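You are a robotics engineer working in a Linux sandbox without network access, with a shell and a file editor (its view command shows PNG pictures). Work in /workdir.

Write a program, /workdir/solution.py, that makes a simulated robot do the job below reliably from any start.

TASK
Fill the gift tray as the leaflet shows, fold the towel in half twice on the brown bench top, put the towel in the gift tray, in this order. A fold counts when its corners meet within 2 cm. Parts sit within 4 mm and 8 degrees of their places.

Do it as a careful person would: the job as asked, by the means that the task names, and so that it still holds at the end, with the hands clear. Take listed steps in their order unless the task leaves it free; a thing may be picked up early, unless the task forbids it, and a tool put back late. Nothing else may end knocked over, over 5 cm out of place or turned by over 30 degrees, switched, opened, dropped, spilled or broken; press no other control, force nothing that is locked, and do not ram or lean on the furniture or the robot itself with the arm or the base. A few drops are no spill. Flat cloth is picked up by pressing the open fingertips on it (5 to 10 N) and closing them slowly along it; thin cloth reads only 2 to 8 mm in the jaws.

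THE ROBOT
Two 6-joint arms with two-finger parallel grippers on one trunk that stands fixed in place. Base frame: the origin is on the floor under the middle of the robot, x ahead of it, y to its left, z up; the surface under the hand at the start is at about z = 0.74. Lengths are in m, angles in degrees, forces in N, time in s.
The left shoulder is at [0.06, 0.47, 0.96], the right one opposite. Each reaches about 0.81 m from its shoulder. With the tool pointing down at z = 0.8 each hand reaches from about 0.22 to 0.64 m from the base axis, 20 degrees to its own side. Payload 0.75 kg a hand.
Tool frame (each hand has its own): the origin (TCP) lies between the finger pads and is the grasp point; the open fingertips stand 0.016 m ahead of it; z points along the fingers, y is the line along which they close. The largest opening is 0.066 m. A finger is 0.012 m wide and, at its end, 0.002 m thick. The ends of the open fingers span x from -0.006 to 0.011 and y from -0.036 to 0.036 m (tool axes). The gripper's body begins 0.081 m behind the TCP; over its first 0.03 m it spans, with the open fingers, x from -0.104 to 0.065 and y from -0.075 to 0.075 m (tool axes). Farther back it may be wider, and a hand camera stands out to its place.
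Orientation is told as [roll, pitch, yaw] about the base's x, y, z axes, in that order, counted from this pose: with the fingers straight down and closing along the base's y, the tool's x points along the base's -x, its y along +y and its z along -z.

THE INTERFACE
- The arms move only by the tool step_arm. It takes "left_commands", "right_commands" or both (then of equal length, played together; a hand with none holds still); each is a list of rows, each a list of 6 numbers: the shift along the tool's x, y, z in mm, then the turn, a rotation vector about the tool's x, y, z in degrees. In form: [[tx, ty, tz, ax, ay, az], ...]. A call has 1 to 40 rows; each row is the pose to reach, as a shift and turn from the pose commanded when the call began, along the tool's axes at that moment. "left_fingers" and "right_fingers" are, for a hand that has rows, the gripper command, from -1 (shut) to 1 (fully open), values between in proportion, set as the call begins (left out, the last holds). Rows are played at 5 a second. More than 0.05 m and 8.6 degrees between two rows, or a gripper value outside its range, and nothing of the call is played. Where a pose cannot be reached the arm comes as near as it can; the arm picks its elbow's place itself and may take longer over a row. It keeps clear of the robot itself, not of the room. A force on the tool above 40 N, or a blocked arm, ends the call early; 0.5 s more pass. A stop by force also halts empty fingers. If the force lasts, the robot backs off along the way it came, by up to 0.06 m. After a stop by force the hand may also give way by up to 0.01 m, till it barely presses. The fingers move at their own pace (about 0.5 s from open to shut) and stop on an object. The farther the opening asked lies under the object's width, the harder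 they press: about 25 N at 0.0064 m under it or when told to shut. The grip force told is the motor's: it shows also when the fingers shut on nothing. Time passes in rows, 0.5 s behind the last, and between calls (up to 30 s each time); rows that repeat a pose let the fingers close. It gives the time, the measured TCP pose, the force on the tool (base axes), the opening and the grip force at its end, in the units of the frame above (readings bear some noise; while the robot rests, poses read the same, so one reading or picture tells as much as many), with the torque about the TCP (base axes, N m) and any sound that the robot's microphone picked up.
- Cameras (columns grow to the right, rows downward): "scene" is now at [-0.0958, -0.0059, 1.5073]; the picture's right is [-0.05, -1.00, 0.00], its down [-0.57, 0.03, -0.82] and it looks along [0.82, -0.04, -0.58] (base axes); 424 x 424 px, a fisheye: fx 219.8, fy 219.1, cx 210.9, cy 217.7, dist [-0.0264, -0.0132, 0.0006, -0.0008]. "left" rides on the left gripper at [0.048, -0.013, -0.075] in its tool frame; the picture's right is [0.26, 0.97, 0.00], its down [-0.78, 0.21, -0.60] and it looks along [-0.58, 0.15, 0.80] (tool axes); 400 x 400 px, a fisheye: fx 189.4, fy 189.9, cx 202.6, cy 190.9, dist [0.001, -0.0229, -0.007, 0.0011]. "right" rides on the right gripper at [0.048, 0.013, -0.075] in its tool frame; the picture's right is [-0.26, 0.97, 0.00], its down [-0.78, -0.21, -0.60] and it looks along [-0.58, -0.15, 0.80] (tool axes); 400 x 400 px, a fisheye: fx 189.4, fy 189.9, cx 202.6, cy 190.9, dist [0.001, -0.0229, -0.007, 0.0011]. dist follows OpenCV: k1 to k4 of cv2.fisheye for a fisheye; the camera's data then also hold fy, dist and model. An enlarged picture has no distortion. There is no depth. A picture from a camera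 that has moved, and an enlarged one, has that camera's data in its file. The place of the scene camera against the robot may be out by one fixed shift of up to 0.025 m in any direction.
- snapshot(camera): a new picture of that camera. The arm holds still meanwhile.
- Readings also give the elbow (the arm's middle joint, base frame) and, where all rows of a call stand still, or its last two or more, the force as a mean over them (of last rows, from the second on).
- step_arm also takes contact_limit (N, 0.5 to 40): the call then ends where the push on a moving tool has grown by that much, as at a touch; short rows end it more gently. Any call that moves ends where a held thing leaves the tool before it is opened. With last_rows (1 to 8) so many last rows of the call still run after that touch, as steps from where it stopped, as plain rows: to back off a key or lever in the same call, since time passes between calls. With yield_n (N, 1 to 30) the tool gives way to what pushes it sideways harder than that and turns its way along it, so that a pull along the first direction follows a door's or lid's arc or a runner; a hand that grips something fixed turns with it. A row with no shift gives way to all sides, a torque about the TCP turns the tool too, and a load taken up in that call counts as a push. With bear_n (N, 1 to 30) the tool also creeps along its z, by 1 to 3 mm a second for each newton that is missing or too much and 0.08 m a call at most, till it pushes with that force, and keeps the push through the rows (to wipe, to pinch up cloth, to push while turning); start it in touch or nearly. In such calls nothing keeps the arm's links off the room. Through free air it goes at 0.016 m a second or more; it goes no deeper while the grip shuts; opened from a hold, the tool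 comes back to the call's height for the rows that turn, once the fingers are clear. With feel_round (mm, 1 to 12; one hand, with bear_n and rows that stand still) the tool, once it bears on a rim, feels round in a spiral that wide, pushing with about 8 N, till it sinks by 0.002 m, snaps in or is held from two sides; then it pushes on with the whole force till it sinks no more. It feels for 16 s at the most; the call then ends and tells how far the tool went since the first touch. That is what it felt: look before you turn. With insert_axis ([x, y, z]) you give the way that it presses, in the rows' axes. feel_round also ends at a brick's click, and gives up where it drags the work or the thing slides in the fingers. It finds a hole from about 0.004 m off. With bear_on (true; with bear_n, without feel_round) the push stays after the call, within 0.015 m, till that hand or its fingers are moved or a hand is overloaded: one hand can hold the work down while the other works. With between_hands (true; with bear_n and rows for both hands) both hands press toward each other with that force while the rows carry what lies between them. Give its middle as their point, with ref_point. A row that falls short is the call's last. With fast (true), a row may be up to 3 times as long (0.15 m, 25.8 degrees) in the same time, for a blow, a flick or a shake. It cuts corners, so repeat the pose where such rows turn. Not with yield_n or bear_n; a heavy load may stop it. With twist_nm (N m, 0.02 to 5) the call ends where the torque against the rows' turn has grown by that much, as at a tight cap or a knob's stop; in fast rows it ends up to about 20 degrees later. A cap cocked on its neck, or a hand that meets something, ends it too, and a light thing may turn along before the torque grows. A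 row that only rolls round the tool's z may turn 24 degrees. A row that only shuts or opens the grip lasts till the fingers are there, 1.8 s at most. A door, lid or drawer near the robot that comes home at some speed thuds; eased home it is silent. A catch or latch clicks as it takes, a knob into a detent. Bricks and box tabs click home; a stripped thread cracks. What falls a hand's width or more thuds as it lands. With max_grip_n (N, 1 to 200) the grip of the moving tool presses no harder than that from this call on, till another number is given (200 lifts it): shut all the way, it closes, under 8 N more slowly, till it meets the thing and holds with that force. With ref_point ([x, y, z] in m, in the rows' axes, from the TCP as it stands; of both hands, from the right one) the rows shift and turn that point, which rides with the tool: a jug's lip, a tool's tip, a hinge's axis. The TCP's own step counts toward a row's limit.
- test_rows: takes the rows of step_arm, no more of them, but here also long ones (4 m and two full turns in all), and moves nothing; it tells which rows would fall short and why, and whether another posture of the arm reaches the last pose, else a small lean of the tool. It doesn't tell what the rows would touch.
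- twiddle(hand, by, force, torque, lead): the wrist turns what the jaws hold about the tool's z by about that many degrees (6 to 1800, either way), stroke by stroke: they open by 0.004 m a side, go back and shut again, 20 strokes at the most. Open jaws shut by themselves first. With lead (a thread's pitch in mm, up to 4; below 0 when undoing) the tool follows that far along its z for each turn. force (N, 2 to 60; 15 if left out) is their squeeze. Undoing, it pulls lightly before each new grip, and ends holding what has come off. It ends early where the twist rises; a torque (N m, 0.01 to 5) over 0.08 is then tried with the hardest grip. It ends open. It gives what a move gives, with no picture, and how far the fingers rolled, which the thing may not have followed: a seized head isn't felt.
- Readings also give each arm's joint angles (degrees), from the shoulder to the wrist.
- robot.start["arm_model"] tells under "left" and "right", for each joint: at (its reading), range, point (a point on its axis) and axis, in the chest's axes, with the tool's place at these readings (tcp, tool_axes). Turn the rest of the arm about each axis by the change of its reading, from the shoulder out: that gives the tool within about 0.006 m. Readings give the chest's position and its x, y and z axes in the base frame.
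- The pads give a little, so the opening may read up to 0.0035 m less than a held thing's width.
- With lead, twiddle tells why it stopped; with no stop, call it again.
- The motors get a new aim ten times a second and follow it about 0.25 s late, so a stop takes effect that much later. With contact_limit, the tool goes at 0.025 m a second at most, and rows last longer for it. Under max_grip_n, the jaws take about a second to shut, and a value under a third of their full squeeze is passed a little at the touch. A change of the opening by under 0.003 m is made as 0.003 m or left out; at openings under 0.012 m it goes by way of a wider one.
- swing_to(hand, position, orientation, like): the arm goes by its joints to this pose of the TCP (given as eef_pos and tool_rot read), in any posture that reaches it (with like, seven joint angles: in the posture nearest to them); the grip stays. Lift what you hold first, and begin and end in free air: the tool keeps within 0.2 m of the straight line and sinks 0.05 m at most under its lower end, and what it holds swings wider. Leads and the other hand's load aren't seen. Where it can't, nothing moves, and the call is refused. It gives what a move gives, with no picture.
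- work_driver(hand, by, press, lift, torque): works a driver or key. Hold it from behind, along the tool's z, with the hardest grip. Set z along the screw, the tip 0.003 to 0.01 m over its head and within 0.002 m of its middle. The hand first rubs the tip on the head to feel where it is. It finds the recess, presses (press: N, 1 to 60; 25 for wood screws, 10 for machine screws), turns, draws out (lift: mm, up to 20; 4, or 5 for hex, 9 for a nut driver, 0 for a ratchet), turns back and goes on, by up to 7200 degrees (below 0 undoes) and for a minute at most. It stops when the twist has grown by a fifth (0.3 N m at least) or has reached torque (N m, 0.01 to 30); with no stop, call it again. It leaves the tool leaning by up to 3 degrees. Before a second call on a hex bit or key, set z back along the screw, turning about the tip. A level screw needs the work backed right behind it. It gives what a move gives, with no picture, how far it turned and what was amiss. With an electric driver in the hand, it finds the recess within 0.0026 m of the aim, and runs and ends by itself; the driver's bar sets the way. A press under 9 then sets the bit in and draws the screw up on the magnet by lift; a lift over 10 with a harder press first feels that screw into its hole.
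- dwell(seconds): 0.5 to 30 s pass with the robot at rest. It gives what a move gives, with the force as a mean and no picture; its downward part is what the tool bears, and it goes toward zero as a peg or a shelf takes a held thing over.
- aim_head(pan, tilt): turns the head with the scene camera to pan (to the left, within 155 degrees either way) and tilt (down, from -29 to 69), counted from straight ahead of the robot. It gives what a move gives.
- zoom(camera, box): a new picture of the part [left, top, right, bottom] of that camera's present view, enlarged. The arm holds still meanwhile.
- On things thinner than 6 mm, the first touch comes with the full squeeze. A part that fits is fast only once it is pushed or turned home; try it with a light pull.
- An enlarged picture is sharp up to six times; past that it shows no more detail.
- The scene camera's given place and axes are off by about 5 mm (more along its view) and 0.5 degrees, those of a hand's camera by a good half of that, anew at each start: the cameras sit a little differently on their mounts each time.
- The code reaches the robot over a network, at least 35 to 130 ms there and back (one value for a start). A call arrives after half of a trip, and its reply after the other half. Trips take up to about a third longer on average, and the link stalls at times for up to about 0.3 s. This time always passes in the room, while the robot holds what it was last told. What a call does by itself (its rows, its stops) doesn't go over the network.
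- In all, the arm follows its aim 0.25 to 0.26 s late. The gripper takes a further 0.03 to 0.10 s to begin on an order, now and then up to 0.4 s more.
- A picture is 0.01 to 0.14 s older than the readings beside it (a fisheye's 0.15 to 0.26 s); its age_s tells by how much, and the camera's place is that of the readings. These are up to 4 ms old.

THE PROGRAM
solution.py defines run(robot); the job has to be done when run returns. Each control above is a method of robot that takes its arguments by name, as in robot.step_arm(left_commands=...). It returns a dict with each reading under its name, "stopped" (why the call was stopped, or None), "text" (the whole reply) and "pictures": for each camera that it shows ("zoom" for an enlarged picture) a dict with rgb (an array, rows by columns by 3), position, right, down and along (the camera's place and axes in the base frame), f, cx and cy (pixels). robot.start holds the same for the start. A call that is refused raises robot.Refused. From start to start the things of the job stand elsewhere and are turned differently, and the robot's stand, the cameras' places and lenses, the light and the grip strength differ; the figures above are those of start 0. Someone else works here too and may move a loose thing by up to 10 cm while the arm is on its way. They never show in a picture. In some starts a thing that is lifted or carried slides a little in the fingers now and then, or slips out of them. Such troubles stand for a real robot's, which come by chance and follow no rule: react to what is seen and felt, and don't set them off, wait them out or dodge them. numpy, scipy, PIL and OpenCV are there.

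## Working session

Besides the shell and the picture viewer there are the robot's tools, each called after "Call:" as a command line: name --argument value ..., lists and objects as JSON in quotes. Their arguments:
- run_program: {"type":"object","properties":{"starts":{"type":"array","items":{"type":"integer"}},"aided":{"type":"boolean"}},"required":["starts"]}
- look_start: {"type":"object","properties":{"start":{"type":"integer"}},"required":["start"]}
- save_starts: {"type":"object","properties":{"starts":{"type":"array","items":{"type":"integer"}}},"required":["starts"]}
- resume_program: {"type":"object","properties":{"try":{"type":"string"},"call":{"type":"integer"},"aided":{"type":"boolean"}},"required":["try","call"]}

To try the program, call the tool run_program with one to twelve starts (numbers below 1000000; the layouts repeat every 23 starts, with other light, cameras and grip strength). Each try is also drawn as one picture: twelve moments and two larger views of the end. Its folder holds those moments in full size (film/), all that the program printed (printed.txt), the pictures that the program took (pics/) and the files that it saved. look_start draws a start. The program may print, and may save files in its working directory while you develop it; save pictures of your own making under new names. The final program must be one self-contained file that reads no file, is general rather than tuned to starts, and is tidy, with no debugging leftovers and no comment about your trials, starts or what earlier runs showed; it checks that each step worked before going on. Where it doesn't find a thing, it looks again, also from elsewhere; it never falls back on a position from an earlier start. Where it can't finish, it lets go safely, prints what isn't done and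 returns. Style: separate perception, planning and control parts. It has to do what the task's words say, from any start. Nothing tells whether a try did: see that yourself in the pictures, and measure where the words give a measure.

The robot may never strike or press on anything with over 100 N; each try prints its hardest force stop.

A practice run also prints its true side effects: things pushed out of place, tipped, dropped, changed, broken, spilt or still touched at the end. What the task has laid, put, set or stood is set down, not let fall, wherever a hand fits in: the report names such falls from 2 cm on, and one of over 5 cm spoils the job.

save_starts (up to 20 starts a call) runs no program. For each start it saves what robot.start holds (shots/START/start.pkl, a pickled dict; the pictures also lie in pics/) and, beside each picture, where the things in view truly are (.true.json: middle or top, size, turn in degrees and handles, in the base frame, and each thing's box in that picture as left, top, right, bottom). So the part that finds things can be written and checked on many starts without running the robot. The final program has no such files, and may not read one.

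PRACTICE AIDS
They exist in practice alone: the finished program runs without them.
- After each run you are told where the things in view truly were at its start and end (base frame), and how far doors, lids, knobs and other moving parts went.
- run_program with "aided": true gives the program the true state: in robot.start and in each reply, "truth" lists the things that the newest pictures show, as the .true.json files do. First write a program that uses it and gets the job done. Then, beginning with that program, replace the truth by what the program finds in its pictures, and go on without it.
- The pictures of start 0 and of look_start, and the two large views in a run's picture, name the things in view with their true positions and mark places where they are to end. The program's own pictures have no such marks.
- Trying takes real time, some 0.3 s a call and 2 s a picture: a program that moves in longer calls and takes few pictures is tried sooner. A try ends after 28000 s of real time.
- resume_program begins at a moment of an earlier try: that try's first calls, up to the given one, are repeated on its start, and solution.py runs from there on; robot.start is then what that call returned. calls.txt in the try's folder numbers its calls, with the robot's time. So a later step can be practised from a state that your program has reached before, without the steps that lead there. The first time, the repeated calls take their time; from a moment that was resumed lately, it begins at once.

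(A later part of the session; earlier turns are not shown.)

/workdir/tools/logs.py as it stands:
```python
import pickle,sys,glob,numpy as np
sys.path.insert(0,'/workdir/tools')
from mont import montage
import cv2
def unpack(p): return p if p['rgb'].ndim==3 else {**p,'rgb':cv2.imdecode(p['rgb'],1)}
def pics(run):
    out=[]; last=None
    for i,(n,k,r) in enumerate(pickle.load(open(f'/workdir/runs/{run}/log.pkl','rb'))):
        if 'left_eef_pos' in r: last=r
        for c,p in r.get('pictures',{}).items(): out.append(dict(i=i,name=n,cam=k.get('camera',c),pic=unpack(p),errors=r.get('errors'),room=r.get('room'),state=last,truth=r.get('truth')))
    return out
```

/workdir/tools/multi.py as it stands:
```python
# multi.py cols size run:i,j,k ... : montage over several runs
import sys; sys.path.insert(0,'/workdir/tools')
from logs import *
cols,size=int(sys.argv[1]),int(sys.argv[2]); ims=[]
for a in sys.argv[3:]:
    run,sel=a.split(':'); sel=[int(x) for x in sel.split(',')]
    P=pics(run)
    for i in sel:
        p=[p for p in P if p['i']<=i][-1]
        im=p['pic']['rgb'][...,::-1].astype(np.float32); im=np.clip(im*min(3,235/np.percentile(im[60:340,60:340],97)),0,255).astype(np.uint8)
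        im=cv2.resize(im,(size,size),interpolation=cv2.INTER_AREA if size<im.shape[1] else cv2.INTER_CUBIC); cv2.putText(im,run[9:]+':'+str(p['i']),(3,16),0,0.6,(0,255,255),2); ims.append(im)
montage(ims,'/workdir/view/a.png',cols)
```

```bash
cd /workdir && cat src/37_cloth.py src/60_control.py
```

```text
# ======================================================================================
# Perception: the towel
# ======================================================================================

TOWEL_WIDTH = 0.252
SQUARE, PACKET = (0.246, 0.260), (0.252, 0.138)


@dataclass
class Line:
    """A straight stretch of an outline, with the cloth on its left."""
    point: np.ndarray
    way: np.ndarray

    @property
    def inward(self):
        return np.cross(UP, self.way)

    def crossing(self, other):
        return self.point + self.way * cross2(other.point - self.point, other.way) / cross2(self.way, other.way)


def fit_line(points, way):
    """The line through most of the points that runs roughly along `way`."""
    weights = np.ones(len(points))
    for softness in (0.006, 0.003, 0.002, 0.002):
        line = Line(weights @ points / weights.sum(), way)
        along, across = (points - line.point) @ way, (points - line.point) @ line.inward
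        slope = (weights * along) @ across / ((weights * along) @ along + 1e-9)
        way = unit(way + slope * line.inward)
        weights = 1.0 / (1.0 + ((across - slope * along) / softness) ** 2)
    return Line(line.point, way)


@dataclass
class Corner:
    """A corner of an outline, with the bearings along which the outline comes and goes."""
    point: np.ndarray
    coming: float
    going: float
    index: int

    @property
    def inward(self):
        return self.going + np.pi / 2 - wrap(self.going - self.coming) / 2

    @property
    def skew(self):
        return abs(wrap(self.going - self.coming - np.pi / 2))


@dataclass
class Hem:
    """A short edge of the towel from corner to corner, with the cloth on its left."""
    start: np.ndarray
    end: np.ndarray

    @property
    def middle(self):
        return (self.start + self.end) / 2

    @property
    def length(self):
        return float(np.linalg.norm(self.end - self.start))

    @property
    def facing(self):
        """The bearing from the edge into the cloth."""
        return wrap(bearing(self.end - self.start) + np.pi / 2)

    @property
    def site(self):
        return frame(self.middle, about_z(self.facing))


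@dataclass
class Sheet:
    """The folded towel's corners, counter-clockwise from the left one of its short edges."""
    corners: np.ndarray

    @property
    def yaw(self):
        return bearing(self.corners[2:].mean(0) - self.corners[:2].mean(0))

    @property
    def pose(self):
        return frame(self.corners.mean(0), about_z(self.yaw))

    @property
    def sides(self):
        return np.linalg.norm(self.corners - np.roll(self.corners, -1, axis=0), axis=1)

    def moved_to(self, pose):
        return Sheet(apply(pose @ inverse(self.pose), self.corners))

    def fits(self, size):
        """Whether it is a rectangle of about this length and width."""
        diagonals = np.linalg.norm(self.corners[:2] - self.corners[2:], axis=1)
        return np.abs(self.sides - np.tile(size[::-1], 2)).max() < 0.022 and np.ptp(diagonals) < 0.03


class Outline:
    """The outline, counter-clockwise, of the towel's largest patch or of that `near` a point.

    It is taken to lie `height` over the bench, and is `sure` where nothing hides its outside.
    """

    CELL, STEP = 0.0015, 0.002
    LOW, HIGH = np.array([0.10, -0.55]), np.array([0.95, 0.85])

    def __init__(self, view, height=0.004, near=None):
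        xs, ys = (np.arange(low, high, self.CELL) for low, high in zip(self.LOW, self.HIGH))
        grid = np.stack(np.broadcast_arrays(xs, ys[:, None], BENCH_Z + height), -1).astype(np.float32)
        at = view.project(grid)
        seen = np.uint8(sample(view.open, at) > 0.99)
        cloth = np.uint8(sample(view.colour("blue"), at) > 0.3) * seen
        cloth = cv2.morphologyEx(cv2.morphologyEx(cloth, cv2.MORPH_OPEN, disc(1)), cv2.MORPH_CLOSE, disc(2))
        contours = cv2.findContours(cloth, cv2.RETR_EXTERNAL, cv2.CHAIN_APPROX_NONE)[0]
        contour = max((each for each in contours if cv2.contourArea(each) * self.CELL ** 2 > 0.0006),
                      key=cv2.contourArea if near is None else lambda each: cv2.pointPolygonTest(
                          each, ((near[:2] - self.LOW) / self.CELL).tolist(), True),
                      default=np.zeros((1, 1, 2), np.int32))
        self.area = cv2.contourArea(contour) * self.CELL ** 2
        shade = cv2.GaussianBlur(np.log(sample(view.rgb.sum(2), at) + 0.01), (0, 0), 2.0)
        self.relief = np.hypot(*np.gradient(shade)) / self.CELL
        cells = contour[::-1 if cv2.contourArea(contour, True) < 0 else 1, 0].astype(float)
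        cells = gaussian_filter1d(cells, 1.5, axis=0, mode="wrap")
        marks = np.r_[0.0, np.cumsum(np.linalg.norm(np.roll(cells, -1, axis=0) - cells, axis=1))]
        steps = np.arange(0.0, marks[-1] + 1e-9, self.STEP / self.CELL)
        cells = np.array([np.interp(steps, marks, np.r_[column, column[0]]) for column in cells.T]).T
        self.points = np.c_[self.LOW + cells * self.CELL, np.full(len(cells), BENCH_Z)]
        self.sure = sample(cv2.erode(seen, disc(3)), cells[None])[0] > 0

    def side(self, start, end, reach=0.015):
        """The line of the outline that runs near the way between two points, or None."""
        guess = Line((start + end) / 2, unit((end - start) * [1.0, 1.0, 0.0]))
        ways = unit(np.roll(self.points, -3, axis=0) - np.roll(self.points, 3, axis=0))
        offsets = self.points - guess.point
        near = (self.sure & (np.abs(offsets @ guess.way) < np.linalg.norm(end - start) / 2)
                & (np.abs(offsets @ guess.inward) < reach) & (ways @ guess.way > 0.85))
        return fit_line(self.points[near], guess.way) if near.sum() >= 6 else None

    def corners(self, leg=0.03):
        """The corners that are about square."""
        count, span = len(self.points), int(leg / self.STEP)
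        coming = self.points - np.roll(self.points, span, axis=0)
        going = np.roll(coming, -span, axis=0)
        turns = np.arctan2(cross2(coming, going), np.sum(coming * going, axis=1))
        peaks = (turns > 0.8) & (turns == maximum_filter1d(turns, 2 * span + 1, mode="wrap"))
        corners = []
        for index in np.flatnonzero(peaks):
            legs = [(index + sign * np.arange(3, span + 4)) % count for sign in (-1, 1)]
            if all(self.sure[each[:span * 2 // 3]].all() for each in legs):
                first, second = (fit_line(self.points[each[self.sure[each]]], unit(way[index]))
                                 for each, way in zip(legs, (coming, going)))
                corners.append(Corner(first.crossing(second), bearing(first.way),
                                      bearing(second.way), index))
        return [corner for corner in corners if corner.skew < 0.6
                and np.linalg.norm(corner.point - self.points[corner.index]) < 0.015]

    def stacked_corner(self, point, inward, doubt):
        """Where the sides of a square corner near a point meet, whatever steps its layers make; or None."""
        coming, going = heading(inward + np.pi / 4), heading(inward - np.pi / 4)
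        sides = [self.side(point + 0.08 * coming, point, doubt), self.side(point, point + 0.08 * going, doubt)]
        if any(side is None for side in sides) or cross2(sides[0].way, sides[1].way) < 0.9:
            return None
        return sides[0].crossing(sides[1])

    def roughness(self, points):
        """How steeply the cloth's shading changes at these points, which tells of creases."""
        return float(sample(self.relief, ((points[:, :2] - self.LOW) / self.CELL)[None]).mean())

    def hems(self, whole=True):
        """The stretches that may be a short edge with flat cloth behind it, the likeliest first.

        Each begins at a corner. Unless it is to be `whole`, the corner at its end may be tucked in.
        """
        found, corners = [], self.corners()
        for first in corners:
            ahead = np.roll(self.points, -first.index, axis=0)
            ends = [(each.point, (each.index - first.index) % len(ahead), 0.03 * each.skew) for each in corners]
            ends += [(point, 85, 0.04) for point in ahead[85:86] if not whole]
            for end, count, doubt in ends:
                hem = Hem(first.point, end)
                if (0.19 if whole else 0.16) < hem.length < 0.28:
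                    bulge = np.abs((ahead[:count] - hem.start) @ heading(hem.facing)).max()
                    rough = self.roughness(apply(hem.site, list(itertools.product(
                        np.linspace(0.02, 0.05, 7), np.linspace(-0.4, 0.4, 40) * hem.length, [0.0]))))
                    if bulge < 0.024 and rough < 10:
                        found.append((0.3 * abs(hem.length - TOWEL_WIDTH) + bulge + 0.03 * first.skew
                                      + doubt + 0.01 * rough, hem))
        return [hem for _, hem in sorted(found, key=lambda each: each[0])]

    def sheet(self, yaw):
        """The quadrangle that the outline makes, taken as turned about by `yaw`; or None."""
        box = cv2.boxPoints(cv2.minAreaRect(np.float32(self.points[:, :2])))
        box = np.c_[box, np.full(4, BENCH_Z)]
        box = np.roll(box, -np.argmin((box + np.roll(box, -1, axis=0)) @ heading(yaw)), axis=0)
        sides = [self.side(a + 0.1 * (b - a), b + 0.1 * (a - b), 0.03)
                 for a, b in zip(box, np.roll(box, -1, axis=0))]
        if any(side is None for side in sides):
            return None
        return Sheet(np.array([sides[index - 1].crossing(side) for index, side in enumerate(sides)]))


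# ======================================================================================
# Control: soft arms with friction
# ======================================================================================

class Setback(Exception):
    """A step did not work out."""


class Slip(Setback):
    """What a hand held has left it."""


class Defeat(Exception):
    """The job cannot be finished."""


def read_pose(readings, hand):
    turn = Rotation.from_euler("xyz", readings[f"{hand}_tool_rot"], degrees=True)
    return frame(readings[f"{hand}_eef_pos"], turn.as_matrix() @ TOOL_DOWN)


class Arms:
    """Moves the arms. Their commands run ahead by what gravity and friction will take back."""

    SLACK = np.radians([0.12, 0.72, 0.33, 0.14, 0.18, 0.12])
    MOST_BIAS = np.radians([0.4, 0.8, 0.7, 0.7, 0.7, 0.7])
    CALL_ROWS, LONGEST_STEP, WIDEST_TURN = 40, 0.047, np.radians(8.2)

    def __init__(self, robot, calibration):
        self.robot, self.calibration = robot, calibration
        self.readings = robot.start
        self.lead, self.bias = ({hand: np.zeros(6) for hand in HANDS} for _ in range(2))
        self.command = {hand: self.joints(hand) - self.sag(hand, self.joints(hand)) for hand in HANDS}
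        self.drag = 0.0

    def joints(self, hand):
        return CHAINS[hand].backward(read_pose(self.readings, hand))

    def tool(self, hand):
        return self.calibration.tool(hand, self.joints(hand))

    def opening(self, hand):
        return self.readings[f"{hand}_width"]

    def squeezes(self, hand):
        return self.readings[f"{hand}_grasp_force"] > 3.0

    def push(self, hand):
        """The upward force on the tool; the joints' friction shows in it too."""
        return self.readings[f"{hand}_force"][2]

    @staticmethod
    def sag(hand, joints):
        """How far the arm's own weight bends each joint."""
        chain = CHAINS[hand]
        elbow, wrist, tool = chain.links(joints)
        levers = (np.diff([chain.shoulder, elbow, wrist, apply(tool, [0.0, 0.0, -0.1])], axis=0)
                  @ heading(chain.sign * joints[0]))
        return np.radians([0.0, levers @ [2.4, 1.55, 0.8], levers @ [0.0, 1.75, 1.0], 0.0,
                           0.8 * levers[2], 0.0])

    def _learn(self, hand):
        """Splits how far the command leads an arm at rest into friction and a lasting bias."""
        joints = self.joints(hand)
        ahead = self.command[hand] + self.sag(hand, joints) - joints
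        self.lead[hand] = np.clip(ahead - self.bias[hand], -self.SLACK, self.SLACK)
        self.bias[hand] = np.clip(ahead - self.lead[hand], -self.MOST_BIAS, self.MOST_BIAS)

    def _aims(self, hand, path):
        aims, before = [], self.joints(hand)
        for joints in path:
            self.lead[hand] = np.clip(self.lead[hand] + 8 * (joints - before), -self.SLACK, self.SLACK)
            self.bias[hand] *= np.exp(-np.abs(joints - before).max() / 0.4)
            aims.append(joints - self.sag(hand, joints) + self.lead[hand] + self.bias[hand])
            before = joints
        return aims

    def swing(self, hand, pose):
        """Swings an arm to a pose in free air. From then on its command is known exactly."""
        joints = self.calibration.joints(hand, pose)
        aim = joints - self.sag(hand, joints)
        tool = CHAINS[hand].forward(aim)
        turn = Rotation.from_matrix(tool[:3, :3] @ TOOL_DOWN).as_euler("xyz", degrees=True)
        try:
            self.readings = self.robot.swing_to(hand=hand, position=tool[:3, 3].tolist(),
                                                orientation=turn.tolist(),
                                                like=list(self.readings[f"{hand}_joint angles"]))
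        except self.robot.Refused:
            return
        self.command[hand] = self.joints(hand) if self.readings["stopped"] else aim
        self._learn(hand)

    def _in_short_steps(self, aims):
        """The aims of each hand, with more put between where a step is too long."""
        ways = {hand: np.array([self.command[hand], *aims[hand]]) for hand in aims}
        steps = np.array([[difference(b, a) for a, b in itertools.pairwise(
            map(CHAINS[hand].forward, way))] for hand, way in ways.items()])
        counts = np.ceil(np.maximum(np.linalg.norm(steps[..., :3], axis=2) / self.LONGEST_STEP,
                                    np.linalg.norm(steps[..., 3:], axis=2) / self.WIDEST_TURN)
                         .max(0) + 1e-9).astype(int)
        return {hand: [a + (b - a) * share / count
                       for (a, b), count in zip(itertools.pairwise(way), counts)
                       for share in range(1, count + 1)] for hand, way in ways.items()}

    def _play(self, aims, openings, **options):
        aims = self._in_short_steps(aims)
        for hand, opening in openings.items():
            options[f"{hand}_fingers"] = float(np.clip(2 * opening / FULL_OPENING - 1, -1, 1))
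        for at in range(0, len(next(iter(aims.values()))), self.CALL_ROWS):
            for hand, way in aims.items():
                origin = inverse(CHAINS[hand].forward(self.command[hand]))
                rows = [origin @ CHAINS[hand].forward(aim) for aim in way[at:at + self.CALL_ROWS]]
                options[f"{hand}_commands"] = [
                    np.r_[1000 * row[:3, 3], np.degrees(rotation_vector(row[:3, :3]))].tolist()
                    for row in rows]
            try:
                self.readings = self.robot.step_arm(**options)
            except self.robot.Refused as refusal:
                raise Setback(f"a move was refused: {refusal}") from None
            trouble = self.readings["stopped"] or (
                "did not get there" if "out of reach" in self.readings["text"] else None)
            for hand, way in aims.items():
                self.command[hand] = (self.joints(hand) if trouble or "bear_n" in options
                                      else way[:at + self.CALL_ROWS][-1])
            if trouble:
                raise (Slip if "left the tool" in trouble else Setback)(f"the arm {trouble}")

    def follow(self, paths, openings=None, touching=False, **options):
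        """Takes each hand along its rows of joint angles, at the same time, and lets it settle."""
        swift = any(np.abs(path[-1] - [self.joints(hand), *path][-4:][0]).max() > 0.05
                    for hand, path in paths.items())
        length = max(map(len, paths.values())) + (3 if swift else 1)
        self._play({hand: self._aims(hand, [*path, *path[-1:] * (length - len(path))])
                    for hand, path in paths.items()}, openings or {}, **options)
        if not touching:
            for hand in paths:
                self._learn(hand)

    def trace(self, paths, openings=None, touching=False, **options):
        """Takes each hand along its rows of tool poses, at the same time."""
        self.follow({hand: [self.calibration.joints(hand, pose) for pose in path]
                     for hand, path in paths.items()}, openings, touching, **options)

    def line(self, hand, pose, step=ROW_STEP, touching=False):
        self.trace({hand: pose_line(self.tool(hand), pose, step)}, touching=touching)

    def miss(self, hand, pose):
        """How far the tool is from a pose, a turn counting by its effect 5 cm away."""
        return float(np.linalg.norm(difference(pose, self.tool(hand)) * np.repeat([1.0, 0.05], 3)))

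    def sink(self, hand, pose, heights, tolerance=0.0):
        """Lowers the tool toward a pose by slow steps, till it is within `tolerance` of above it.

        Steps that keep going down turn few joints back, so friction spoils them least.
        """
        self.drag = 0.0
        for height in heights:
            goal = shifted(pose, height * UP)
            self.line(hand, goal, max(0.002, 0.2 * self.miss(hand, goal)))
            self.drag = max(self.drag, self.push(hand))
            note("  sink", height, 1000 * difference(self.tool(hand), goal))
            if np.linalg.norm((goal - self.tool(hand))[:2, 3]) < tolerance:
                break

    def feel_down(self, hand, pose, heights):
        """Goes on from `sink` by short steps till something bears the tool; returns its height."""
        for height in heights:
            self.line(hand, shifted(pose, height * UP), 0.003, touching=True)
            reached = (self.tool(hand) - pose)[2, 3]
            note("  feel", height, 1000 * difference(self.tool(hand), pose), self.push(hand), self.drag)
            if self.push(hand) > self.drag + 4.5 or reached > height + 0.006:
                break
        return reached

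    def settle(self):
        """Lets the arms come to rest; a picture shows them as they were a moment before."""
        self.readings = self.robot.dwell(seconds=0.5)

    def grip(self, openings, rows=3, **options):
        """Sets the openings of the hands while the arms stand still."""
        self._play({hand: [self.command[hand]] * rows for hand in openings}, openings, **options)
```

```bash
cd /workdir && cat tools/n.sh tools/b.sh tools/s.sh; for s in 24 34 36; do echo "== $s"; grep -n "SHAPE" runs/084_start$s/notes.txt | head -1; awk '/SHAPE/{p=1} p' runs/084_start$s/notes.txt | grep -v "sink\|  at \|towel \[" | cut -c1-230 | head -24; done
```

```text
# n.sh [pattern to drop] -> the notes of the latest run
cd /workdir; r=$(ls runs | tail -1); echo $r; grep -v "sink\|  at \|  towel\|real\|${1:-corner}" runs/$r/notes.txt | sed 's/array//g; s/np.float64//g; s/ [0-9]*s\]/]/' | cut -c1-220
# b.sh NNN [pattern] -> key notes of a batch
cd /workdir; for r in runs/$1_*; do echo "== $r"; grep "${2:-Setback\|Defeat\|line \|STAT square\|STAT packet\|STAT end\|Not done}" $r/notes.txt | sed 's/array//g; s/np.float64//g; s/ tips \[\] \[[0-9., ]*\]//; s/, /,/g; s/.*| line [0-9]*,in run | //' | cut -c1-${3:-200}; done
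# s.sh [run] : compact STAT notes
r=${1:-$(ls /workdir/runs | tail -1)}; echo $r
grep -E "${2:-STAT|====|pinched|etback|Traceback}" /workdir/runs/$r/notes.txt | sed -E 's/^\[([0-9]+) [0-9]+s\]/\1/; s/array//g; s/ +/ /g; s/, /,/g; s/\(\[[^]]*\]\),\(\[/[/; s/STAT //' | cut -c1-160
== 24
290:[332 586s] SHAPE 0 0.0486 (array([392.1, 502.1, 396.1, 230. , 651.9, 296.4, 657.2, 468.6]), array([272.1, 264.3, 172.3, 267.2]), 4)
[332 586s] SHAPE 0 0.0486 (array([392.1, 502.1, 396.1, 230. , 651.9, 296.4, 657.2, 468.6]), array([272.1, 264.3, 172.3, 267.2]), 4)
[332 586s] hems [(array([414.9, 238.4]), array([655.3, 302.6]), 0.249, 105), (array([414.9, 238.4]), array([579.5, 276.6]), 0.169, 103)]
[335 595s] corner left [414.9 238.4] 60 [(array([578.5, 497.9]), 219, 33), (array([419.7, 235.7]), 58, 4)]
[339 603s]   pressed left 1.0271 [-2.1  2.4 -3.2] tilt 3.989 reach 30.376
[340 606s]   pinched left 0.0034
[343 616s] Setback: the right hand does not reach the towel.
[349 630s] SHAPE 0 0.1064 (array([313.7, 462.8, 226.7, -14.7, 491.9, -31.4, 529.3, 452.1]), array([485.4, 265.7, 484.9, 215.9]), -3)
[349 630s] hems [(array([234.9,  -9.3]), array([489.5, -29.4]), 0.255, 86), (array([489.5, -29.4]), array([506.5, 141.5]), 0.172, 174), (array([234.9,  -9.3]), array([402.6, -25. ]), 0.168, 85)]
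[352 642s] corner left [234.9  -9.3] 41 [(array([250.3,  -7.1]), 34, 16)]
[356 650s]   pressed left -3.2791 [ -5.5   1.4 -14.1] tilt 9.8377 reach 10.0601
[357 652s]   pinched left 0.0
[359 654s] Setback: the left hand does not reach the towel.
[363 667s] SHAPE 0 0.1057 (array([305. , 461.1, 226.3, -10. , 479.8, -35.8, 535.5, 459.2]), array([477.6, 254.9, 498.1, 230.5]), -3)
[363 667s] hems [(array([232.5,  -5.7]), array([475.4, -35. ]), 0.245, 83), (array([475.4, -35. ]), array([500.7, 132.3]), 0.169, 171), (array([232.5,  -5.7]), array([397.2, -26.5]), 0.166, 83)]
[366 679s] corner left [232.5  -5.7] 38 [(array([252.5,  -4.8]), 33, 21)]
[370 687s]   pressed left -0.7096 [-0.  -1.3 -4.8] tilt 9.8377 reach 10.312
[371 689s]   pinched left 0.0
[373 692s] Setback: the left hand does not reach the towel.
[377 704s] SHAPE 0 0.1048 (array([301.3, 465.5, 225.4, -11.1, 471. , -39.7, 534.7, 447.4]), array([482.7, 247.3, 491.2, 234.1]), -6)
[377 704s] hems [(array([466.8, -40.1]), array([494.9, 130.1]), 0.172, 171), (array([231.4,  -4. ]), array([466.8, -40.1]), 0.238, 81)]
[377 704s] Setback: the left hand does not reach the towel.
[379 704s] SHAPE 0 0.1048 (array([302. , 465.3, 225.5, -11.1, 471.1, -39.8, 534.8, 448.1]), array([482.5, 247.3, 492. , 233.4]), -5)
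[379 704s] hems [(array([232.3,  -4.4]), array([466.4, -40.3]), 0.237, 81), (array([466.4, -40.3]), array([494.6, 127.9]), 0.17, 170)]
[382 717s] corner left [232.3  -4.4] 36 [(array([253.6,  -3.3]), 30, 29)]
== 34
276:[306 533s] SHAPE 0 0.0497 (array([301. , 456.2, 330.6, 209.4, 581.4, 276.7, 523.2, 488. ]), array([248.6, 259.7, 219.2, 224.5]), 12)
[306 533s] SHAPE 0 0.0497 (array([301. , 456.2, 330.6, 209.4, 581.4, 276.7, 523.2, 488. ]), array([248.6, 259.7, 219.2, 224.5]), 12)
[306 533s] hems [(array([338.3, 217. ]), array([579.8, 287.6]), 0.252, 106), (array([338.3, 217. ]), array([502.4, 254.7]), 0.168, 103)]
[309 542s] corner left [338.3 217. ] 61 [(array([514.4, 467.5]), 206, 22), (array([340.9, 219.1]), 57, 7)]
[313 550s]   pressed left 0.736 [-1.8  1.9 -1.1] tilt 3.989 reach 30.8443
[314 553s]   pinched left 0.0033
[320 571s] corner right [ 470.5 -134.1] 97 [(array([494.7, -23.2]), 141, 6)]
[320 571s] Setback: the towel's corner is not where it should be.
[328 590s] SHAPE 0 0.1038 (array([256.1, 432.6, 228.4, -58.5, 498.3, -25.8, 455.4, 447.3]), array([492. , 271.9, 475. , 199.8]), 6)
[328 590s] hems [(array([239.9, -52. ]), array([495.1, -24.5]), 0.257, 96), (array([495.1, -24.5]), array([484. , 146.2]), 0.171, -176), (array([239.9, -52. ]), array([408.5, -35.6]), 0.169, 96)]
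[328 590s] Setback: the left hand does not reach the towel.
[330 590s] SHAPE 0 0.1038 (array([255.4, 432.3, 228.7, -58.5, 498.3, -25.7, 455.2, 449.2]), array([491.6, 271.6, 476.8, 200.5]), 6)
[330 590s] hems [(array([240.1, -52. ]), array([495.4, -24.7]), 0.257, 96), (array([495.4, -24.7]), array([484. , 146.2]), 0.171, -176), (array([240.1, -52. ]), array([408.5, -35.6]), 0.169, 96)]
[330 590s] Setback: the left hand does not reach the towel.
[332 590s] SHAPE 0 0.1038 (array([255.5, 432.5, 228.7, -58.5, 498.3, -25.7, 455.2, 447.8]), array([491.7, 271.6, 475.5, 200.4]), 6)
[332 590s] hems [(array([240.1, -52. ]), array([495.4, -24.6]), 0.257, 96), (array([495.4, -24.6]), array([484. , 146.1]), 0.171, -176), (array([240.1, -52. ]), array([408.5, -35.6]), 0.169, 96)]
[332 590s] Setback: the left hand does not reach the towel.
[334 590s] SHAPE 0 0.1038 (array([251.9, 432.2, 230.2, -58.5, 498.5, -25.6, 455.1, 448. ]), array([491.2, 270.3, 475.6, 203.8]), 6)
[334 590s] hems [(array([239.9, -52. ]), array([495.4, -24.7]), 0.257, 96), (array([495.4, -24.7]), array([484. , 145.7]), 0.171, -176), (array([239.9, -52. ]), array([409.9, -35.5]), 0.171, 96)]
[334 590s] Setback: the left hand does not reach the towel.
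[336 590s] SHAPE 0 0.1038 (array([251.9, 432.5, 230.2, -58.5, 498.5, -25.6, 455.1, 447.2]), array([491.5, 270.4, 474.8, 203.7]), 6)
[336 590s] hems [(array([240. , -51.9]), array([495.4, -24.7]), 0.257, 96), (array([495.4, -24.7]), array([484. , 145.6]), 0.171, -176), (array([240. , -51.9]), array([407.9, -35.7]), 0.169, 96)]
[336 590s] Setback: the left hand does not reach the towel.
[338 590s] SHAPE 0 0.1038 (array([252. , 432. , 230.1, -58.5, 498.6, -25.6, 455. , 448.6]), array([491. , 270.4, 476.1, 203.7]), 6)
[338 590s] hems [(array([240.1, -51.9]), array([495.2, -24.7]), 0.256, 96), (array([495.2, -24.7]), array([484. , 145.7]), 0.171, -176), (array([240.1, -51.9]), array([407.9, -35.7]), 0.169, 96)]
== 36
256:[283 481s] SHAPE 0 0.0487 (array([471.6, 487.3, 404.4, 207.6, 653. , 186.4, 716.2, 343.8]), array([287.7, 249.5, 169.6, 283.6]), -18)
[283 481s] SHAPE 0 0.0487 (array([471.6, 487.3, 404.4, 207.6, 653. , 186.4, 716.2, 343.8]), array([287.7, 249.5, 169.6, 283.6]), -18)
[283 481s] hems [(array([410.5, 218.9]), array([659.7, 189.2]), 0.251, 83), (array([410.5, 218.9]), array([576.3, 191.4]), 0.168, 81)]
[286 490s] corner left [410.5 218.9] 38 [(array([679.4, 395.1]), 191, 18), (array([412.5, 217.5]), 33, 10)]
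[290 498s]   pressed left -0.849 [-2.1  1.4 -1.9] tilt 3.989 reach 31.4539
[291 501s]   pinched left 0.0033
[297 518s] corner right [ 417.3 -169. ] 76 [(array([477.7, -68.7]), 119, 2)]
[297 518s] Setback: the towel's corner is not where it should be.
[304 535s] SHAPE 0 0.1056 (array([415. , 472. , 219.1,  -6.2, 481. , -69.3, 616.4, 424.3]), array([516.7, 269.4, 511.9, 207. ]), -13)
[304 535s] hems [(array([229.6,  -3.8]), array([477.2, -70.2]), 0.256, 75), (array([477.2, -70.2]), array([526.9,  93.4]), 0.171, 163), (array([229.6,  -3.8]), array([393.8, -47.7]), 0.17, 75)]
[304 535s] Setback: the left hand does not reach the towel.
[306 535s] SHAPE 0 0.1056 (array([415.6, 473.1, 219.1,  -6.1, 481. , -69.4, 615.9, 422.9]), array([518. , 269.5, 510.5, 206.5]), -14)
[306 535s] hems [(array([229.8,  -3.8]), array([477.3, -70.1]), 0.256, 75), (array([477.3, -70.1]), array([526.9,  93.5]), 0.171, 163), (array([229.8,  -3.8]), array([393.5, -47.5]), 0.169, 75)]
[306 535s] Setback: the left hand does not reach the towel.
[308 535s] SHAPE 0 0.1057 (array([414.7, 471.3, 219.1,  -6.2, 481.1, -69.3, 616.3, 425.3]), array([516. , 269.4, 512.7, 206.9]), -13)
[308 535s] hems [(array([229.7,  -3.8]), array([477. , -70.1]), 0.256, 75), (array([477. , -70.1]), array([526.9,  93.5]), 0.171, 163), (array([229.7,  -3.8]), array([393.8, -47.6]), 0.17, 75)]
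[308 535s] Setback: the left hand does not reach the towel.
[310 535s] SHAPE 0 0.1056 (array([415.8, 473.4, 219.1,  -6.1, 481. , -69.4, 616. , 422.5]), array([518.3, 269.5, 510.1, 206.6]), -14)
[310 535s] hems [(array([229.7,  -3.8]), array([477. , -70.1]), 0.256, 75), (array([477. , -70.1]), array([526.8,  93.5]), 0.171, 163), (array([229.7,  -3.8]), array([393.5, -47.5]), 0.17, 75)]
[310 535s] Setback: the left hand does not reach the towel.
[312 535s] SHAPE 0 0.1057 (array([413.7, 469.5, 219.3,  -6.1, 480.9, -69.3, 617.3, 427.5]), array([513.8, 269.2, 515.2, 207.9]), -13)
[312 535s] hems [(array([229.9,  -3.8]), array([477. , -70.1]), 0.256, 75), (array([477. , -70.1]), array([526.9,  93.5]), 0.171, 163), (array([229.9,  -3.8]), array([392.2, -47.4]), 0.168, 75)]
[312 535s] Setback: the left hand does not reach the towel.
[314 535s] SHAPE 0 0.1057 (array([414.4, 470.7, 219.1,  -6.2, 481. , -69.3, 616.9, 425.9]), array([515.4, 269.4, 513.5, 207.3]), -13)
[314 535s] hems [(array([229.6,  -3.6]), array([477.3, -70.2]), 0.256, 75), (array([477.3, -70.2]), array([526.9,  93.4]), 0.171, 163), (array([229.6,  -3.6]), array([393.9, -47.6]), 0.17, 75)]
```

```bash
cd /workdir && cat src/65_looking.py | sed -n 95,182p; cat tools/dev.py
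```

```text
                fit = sight_tray([view], guess, 0.015, 0.015)
                note("find tray", fit and (fit.matched, fit.expected, fit.values * 1000))
                if fit is not None:
                    self.room.put_tray(fit_pose([view], TRAY, standing_at(levelled(fit.pose)),
                                                [0.01, 0.01, 0.03]).pose)
                    return view, fit
        if known is not None:
            self.room.put_tray(known)
        raise Setback("the gift tray is not to be seen")

    def follow_tray(self, view):
        """The tray's pose as a view shows it near its known place, or None."""
        known = self.room.poses[TRAY]
        fit = fit_pose([self.past_parts(view)], TRAY, lambda v: nudged(known, v),
                       [0.006, 0.006, 0.002, 0.005, 0.005, 0.02], reaches=(8, 5, 3, 2.5, 2.5))
        note("tray", fit.matched, fit.expected, 1000 * fit.values)
        if fit.expected < 15:
            return known
        if fit.support < (0.5 if fit.expected > 60 else 0.7):
            return None
        self.room.put_tray(levelled(fit.pose))
        return fit.pose

    def find_parts(self, view, parts, spots):
        """Looks for parts that stand at any of the spots. Returns those that it does not find."""
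        for part in parts:
            self.room.poses.pop(part, None)
        missing, seen = list(parts), view
        while missing:
            fits = {part: fit for part in missing if (fit := spot_standing(seen, part, spots))}
            if not fits:
                break
            best = max(fit.support for fit in fits.values())
            for part, fit in fits.items():
                if fit.support >= min(best, 0.7):
                    note("found", part.name, fit.matched, fit.expected, fit.pose[:2, 3] * 1000)
                    self.room.poses[part] = fit.pose
                    missing.remove(part)
            seen = self.past_parts(view)
        return missing

    def follow_part(self, view, part):
        """The pose, as a hand's camera sees it, of a part that stands near its known place; or None."""
        known = self.room.poses[part]
        view = self.past_parts(view, part, known[:3, 3])
        spread = np.array([0.005, 0.005, 0.003, 0.008, 0.008, 1e-6 if part.round else 0.08])

        def place(v):
            return nudged(known, v)

        fit = max((fit_pose([view], NearPart(part), place, spread, start, (8, 5, 4, 3, 2.5, 2.5))
                   for start in (None, search_pose(view, part, place, spread))),
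                  key=lambda each: each.matched)
        note("follow", part.name, fit.matched, fit.expected, 1000 * fit.values)
        if fit.support < 0.5 or fit.matched < 25 or not shows_colour(view, part, fit.pose):
            return None
        self.room.poses[part] = levelled(fit.pose)
        return fit.pose

    def held_pose(self, view, hand, part, expected, measured):
        """The pose of a held part in the tool's frame, or None.

        An `expected` pose that was `measured` stands unless the part has clearly slid.
        """
        tool, model = view.pose @ inverse(self.calibration.mount(hand)), NearPart(part)
        spread = np.array([0.002, 0.0015, 0.0015, 0.012, 0.012, 1e-6 if part.round else 0.04, 0.0])
        spread = spread * (0.2 if measured else 1.0) + [0, 0, 0, 0, 0, 0, 0.005]

        def place(v):
            return shifted(tool @ frame(v[:3], rotation(v[3:6])) @ expected, -v[6] * UP)

        fits = [fit_pose([view], model, place, spread, [0, 0, 0, 0, 0, 0, slide], (5, 4, 3, 2.5, 2.5))
                for slide in (0.0, 0.005, 0.01, 0.016, 0.022, 0.028)[:4 if measured else 6]]
        best = max(fits, key=lambda fit: fit.support - 8 * abs(fit.values[6]))
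        if measured and abs(best.values[6]) < 0.0015:
            best.pose = tool @ expected
        note("held", part.name, [(f.matched, f.expected) for f in fits], 1000 * best.values)
        return inverse(tool) @ best.pose if best.support > 0.35 and best.matched > 20 else None

    def is_seated(self, view, part):
        """Whether the view shows the part in its pocket; None if too little of it is in sight."""
        seat = self.room.poses[TRAY] @ TRAY.seat(part)
        fit = fit_pose([self.past_parts(view, part, seat[:3, 3])], UpperPart(part),
                       lambda v: nudged(seat, v), [0.002, 0.002, 0.003, 0.03, 0.03, 0.03])
        note("seated", part.name, fit.matched, fit.expected, 1000 * fit.values)
        if fit.expected < 25:
            return None
        return fit.support > 0.45 and fit.values[2] < 0.007
import glob,sys,pickle,time,json
sys.path.insert(0,'/workdir/tools')
exec(''.join(open(f).read() for f in sorted(glob.glob('/workdir/src/*.py'))))
del print
def note(*a): print("    ",*[round(float(x),4) if isinstance(x,(float,np.floating)) else x for x in a])
from logs import pics
from mont import montage
np.set_printoptions(precision=1,suppress=True,linewidth=170)
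NAMED={p.name:p for p in (*PARTS,LEAFLET)}; NAMED['tray']=TRAY
def true_pose(truth,name):
    for t in truth:
        if t['name']==name and 'centre' in t: return frame(t['centre'][:2]+[t['foot_top_z'][0]],about_z(np.radians(t['yaw'])))
def show(view,k=1.0,gain=110):
    im=np.clip(view.rgb[...,::-1]*gain*(0.5+0.5*view.open[...,None]),0,255).astype(np.uint8); return cv2.resize(im,None,fx=k,fy=k,interpolation=cv2.INTER_CUBIC)
def dot(im,u,k,col,r=14):
    if np.all(np.abs(u)<3000): cv2.circle(im,tuple((((np.asarray(u)+.5)*k-.5)*16).astype(int)),r,col,-1,cv2.LINE_AA,4)
def draw(view,items,k=1.0,im=None):
    if im is None: im=show(view,k)
    for model,pose in items:
        e=model.edges(apply(inverse(pose),view.eye)); sc=min(2,np.sqrt(view.focal[0]/190))
        for u in view.project(apply(pose,e.points)): dot(im,u,k,(255,0,255))
        P,px,n,_=match_edges(view,model,pose,2.5*sc); u=view.project(apply(pose,P)) if len(P) else []
        for a,b,c in zip(u,px,n):
            dot(im,a,k,(0,255,0) if abs((a-b)@c)<.9*sc else (255,255,0))
    return im
class Replay:
    """Rebuilds the program's state at a picture of a logged run."""
    def __init__(s,run):
        s.P=pics(run); s.start={**s.P[0]['state'],'pictures':{p['cam']:p['pic'] for p in s.P if p['i']<=3*('base' in s.P[0]['state'])}}; s.Refused=Exception; s.place=Workplace(s)
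        s.bal={}
        base=s.P[0]['state'].get('base')
        if base:
            s.place.calibration.mounts=base['mounts']; s.bal=dict(base['balances']); s.place.eyes.balances=dict(s.bal); return
        for p in s.P[3:]:
            if p['name']=='snapshot' and p['cam'] not in s.bal: s.at(p['i']); s.bal[p['cam']]=s.place.eyes.balances[p['cam']]=s.view.balance
    def at(s,i):
        p=s.p=[p for p in s.P if p['i']==i][0]; pl=s.place
        pl.calibration.errors=p['errors']; pl.arms.readings=p['state']; pl.room.poses={NAMED[k]:v for k,v in p['room'].items() if k in NAMED}
        s.view=pl.eyes._view(p['cam'],p['pic']); s.truth={t['name']:t for t in p['truth'] or [] if 'centre' in t}
        return s.view
    def true(s,part):
        t=s.truth[getattr(part,'name','gift tray')]; return frame(np.array(t['centre'])-part.middle,about_z(np.radians(t['yaw'])))
def plan_image(view,z=0.744,k=0.001,box=(0.15,0.75,-0.2,0.6)):
    xs=np.arange(box[1],box[0],-k); ys=np.arange(box[3],box[2],-k)
    g=np.stack(np.broadcast_arrays(xs[:,None],ys,z),-1)
    return sample(show(view),view.project(g)), lambda p: np.array([(box[3]-p[1])/k,(box[1]-p[0])/k])
class Shot:
    def __init__(s,k):
        s.start=pickle.load(open(f'/workdir/shots/{k}/start.pkl','rb')); s.Refused=Exception; s.place=Workplace(s)
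        s.view=s.place.eyes._view('scene',s.start['pictures']['scene'])
        s.truth={t['name']:t for t in json.load(open(f'/workdir/shots/{k}/pics/000_scene.true.json'))['things']}
```

```bash
cd /workdir && for s in 24 34 36; do echo "== $s"; awk '/SHAPE/{p=1} p' runs/084_start$s/notes.txt | grep  "  at \|towel \[\|corner right" | cut -c1-230 | head -6; done; python3 tools/multi.py 3 520 084_start24:332,349 084_start34:320,328 084_start36:297,304
```

```text
== 24
[335 595s]    towel [[395, 468, 35], [488, 401, 3], [653, 297, 3], [413, 232, 3]]
[343 616s]   at [(21, 0.0029, [266, 11, 21])]
[344 617s]   at [(22, 0.0029, [266, 13, 26])]
[349 630s]    towel [[319, 451, 3], [452, 343, 3], [486, -35, 3], [251, -15, -36]]
[352 642s]    towel [[319, 451, 3], [452, 343, 3], [486, -35, 3], [251, -15, -36]]
[363 667s]    towel [[319, 451, 3], [452, 342, 3], [472, -41, 3], [253, -10, -49]]
== 34
[309 542s]    towel [[304, 456, 3], [422, 388, 3], [578, 286, 3], [340, 218, 3]]
[317 563s]   at [(17, 0.0033, [265, -19, 20])]
[320 571s]    towel [[276, 435, 3], [397, 341, 3], [494, -22, 3], [265, -23, 23]]
[320 571s] corner right [ 470.5 -134.1] 97 [(array([494.7, -23.2]), 141, 6)]
[321 572s]   at [(17, 0.0033, [265, -18, 27])]
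[328 590s]    towel [[276, 435, 3], [397, 341, 3], [493, -24, 3], [241, -50, 4]]
== 36
[286 490s]    towel [[465, 442, 3], [545, 336, 3], [659, 185, 3], [413, 217, 3]]
[294 511s]   at [(23, 0.0026, [266, 11, 20])]
[297 518s]    towel [[422, 432, 3], [519, 309, 3], [480, -71, 3], [266, 12, 39]]
[297 518s] corner right [ 417.3 -169. ] 76 [(array([477.7, -68.7]), 119, 2)]
[298 520s]   at [(23, 0.0026, [265, 10, 28])]
[304 535s]    towel [[420, 432, 3], [520, 309, 3], [477, -73, 3], [245, -5, -27]]
```

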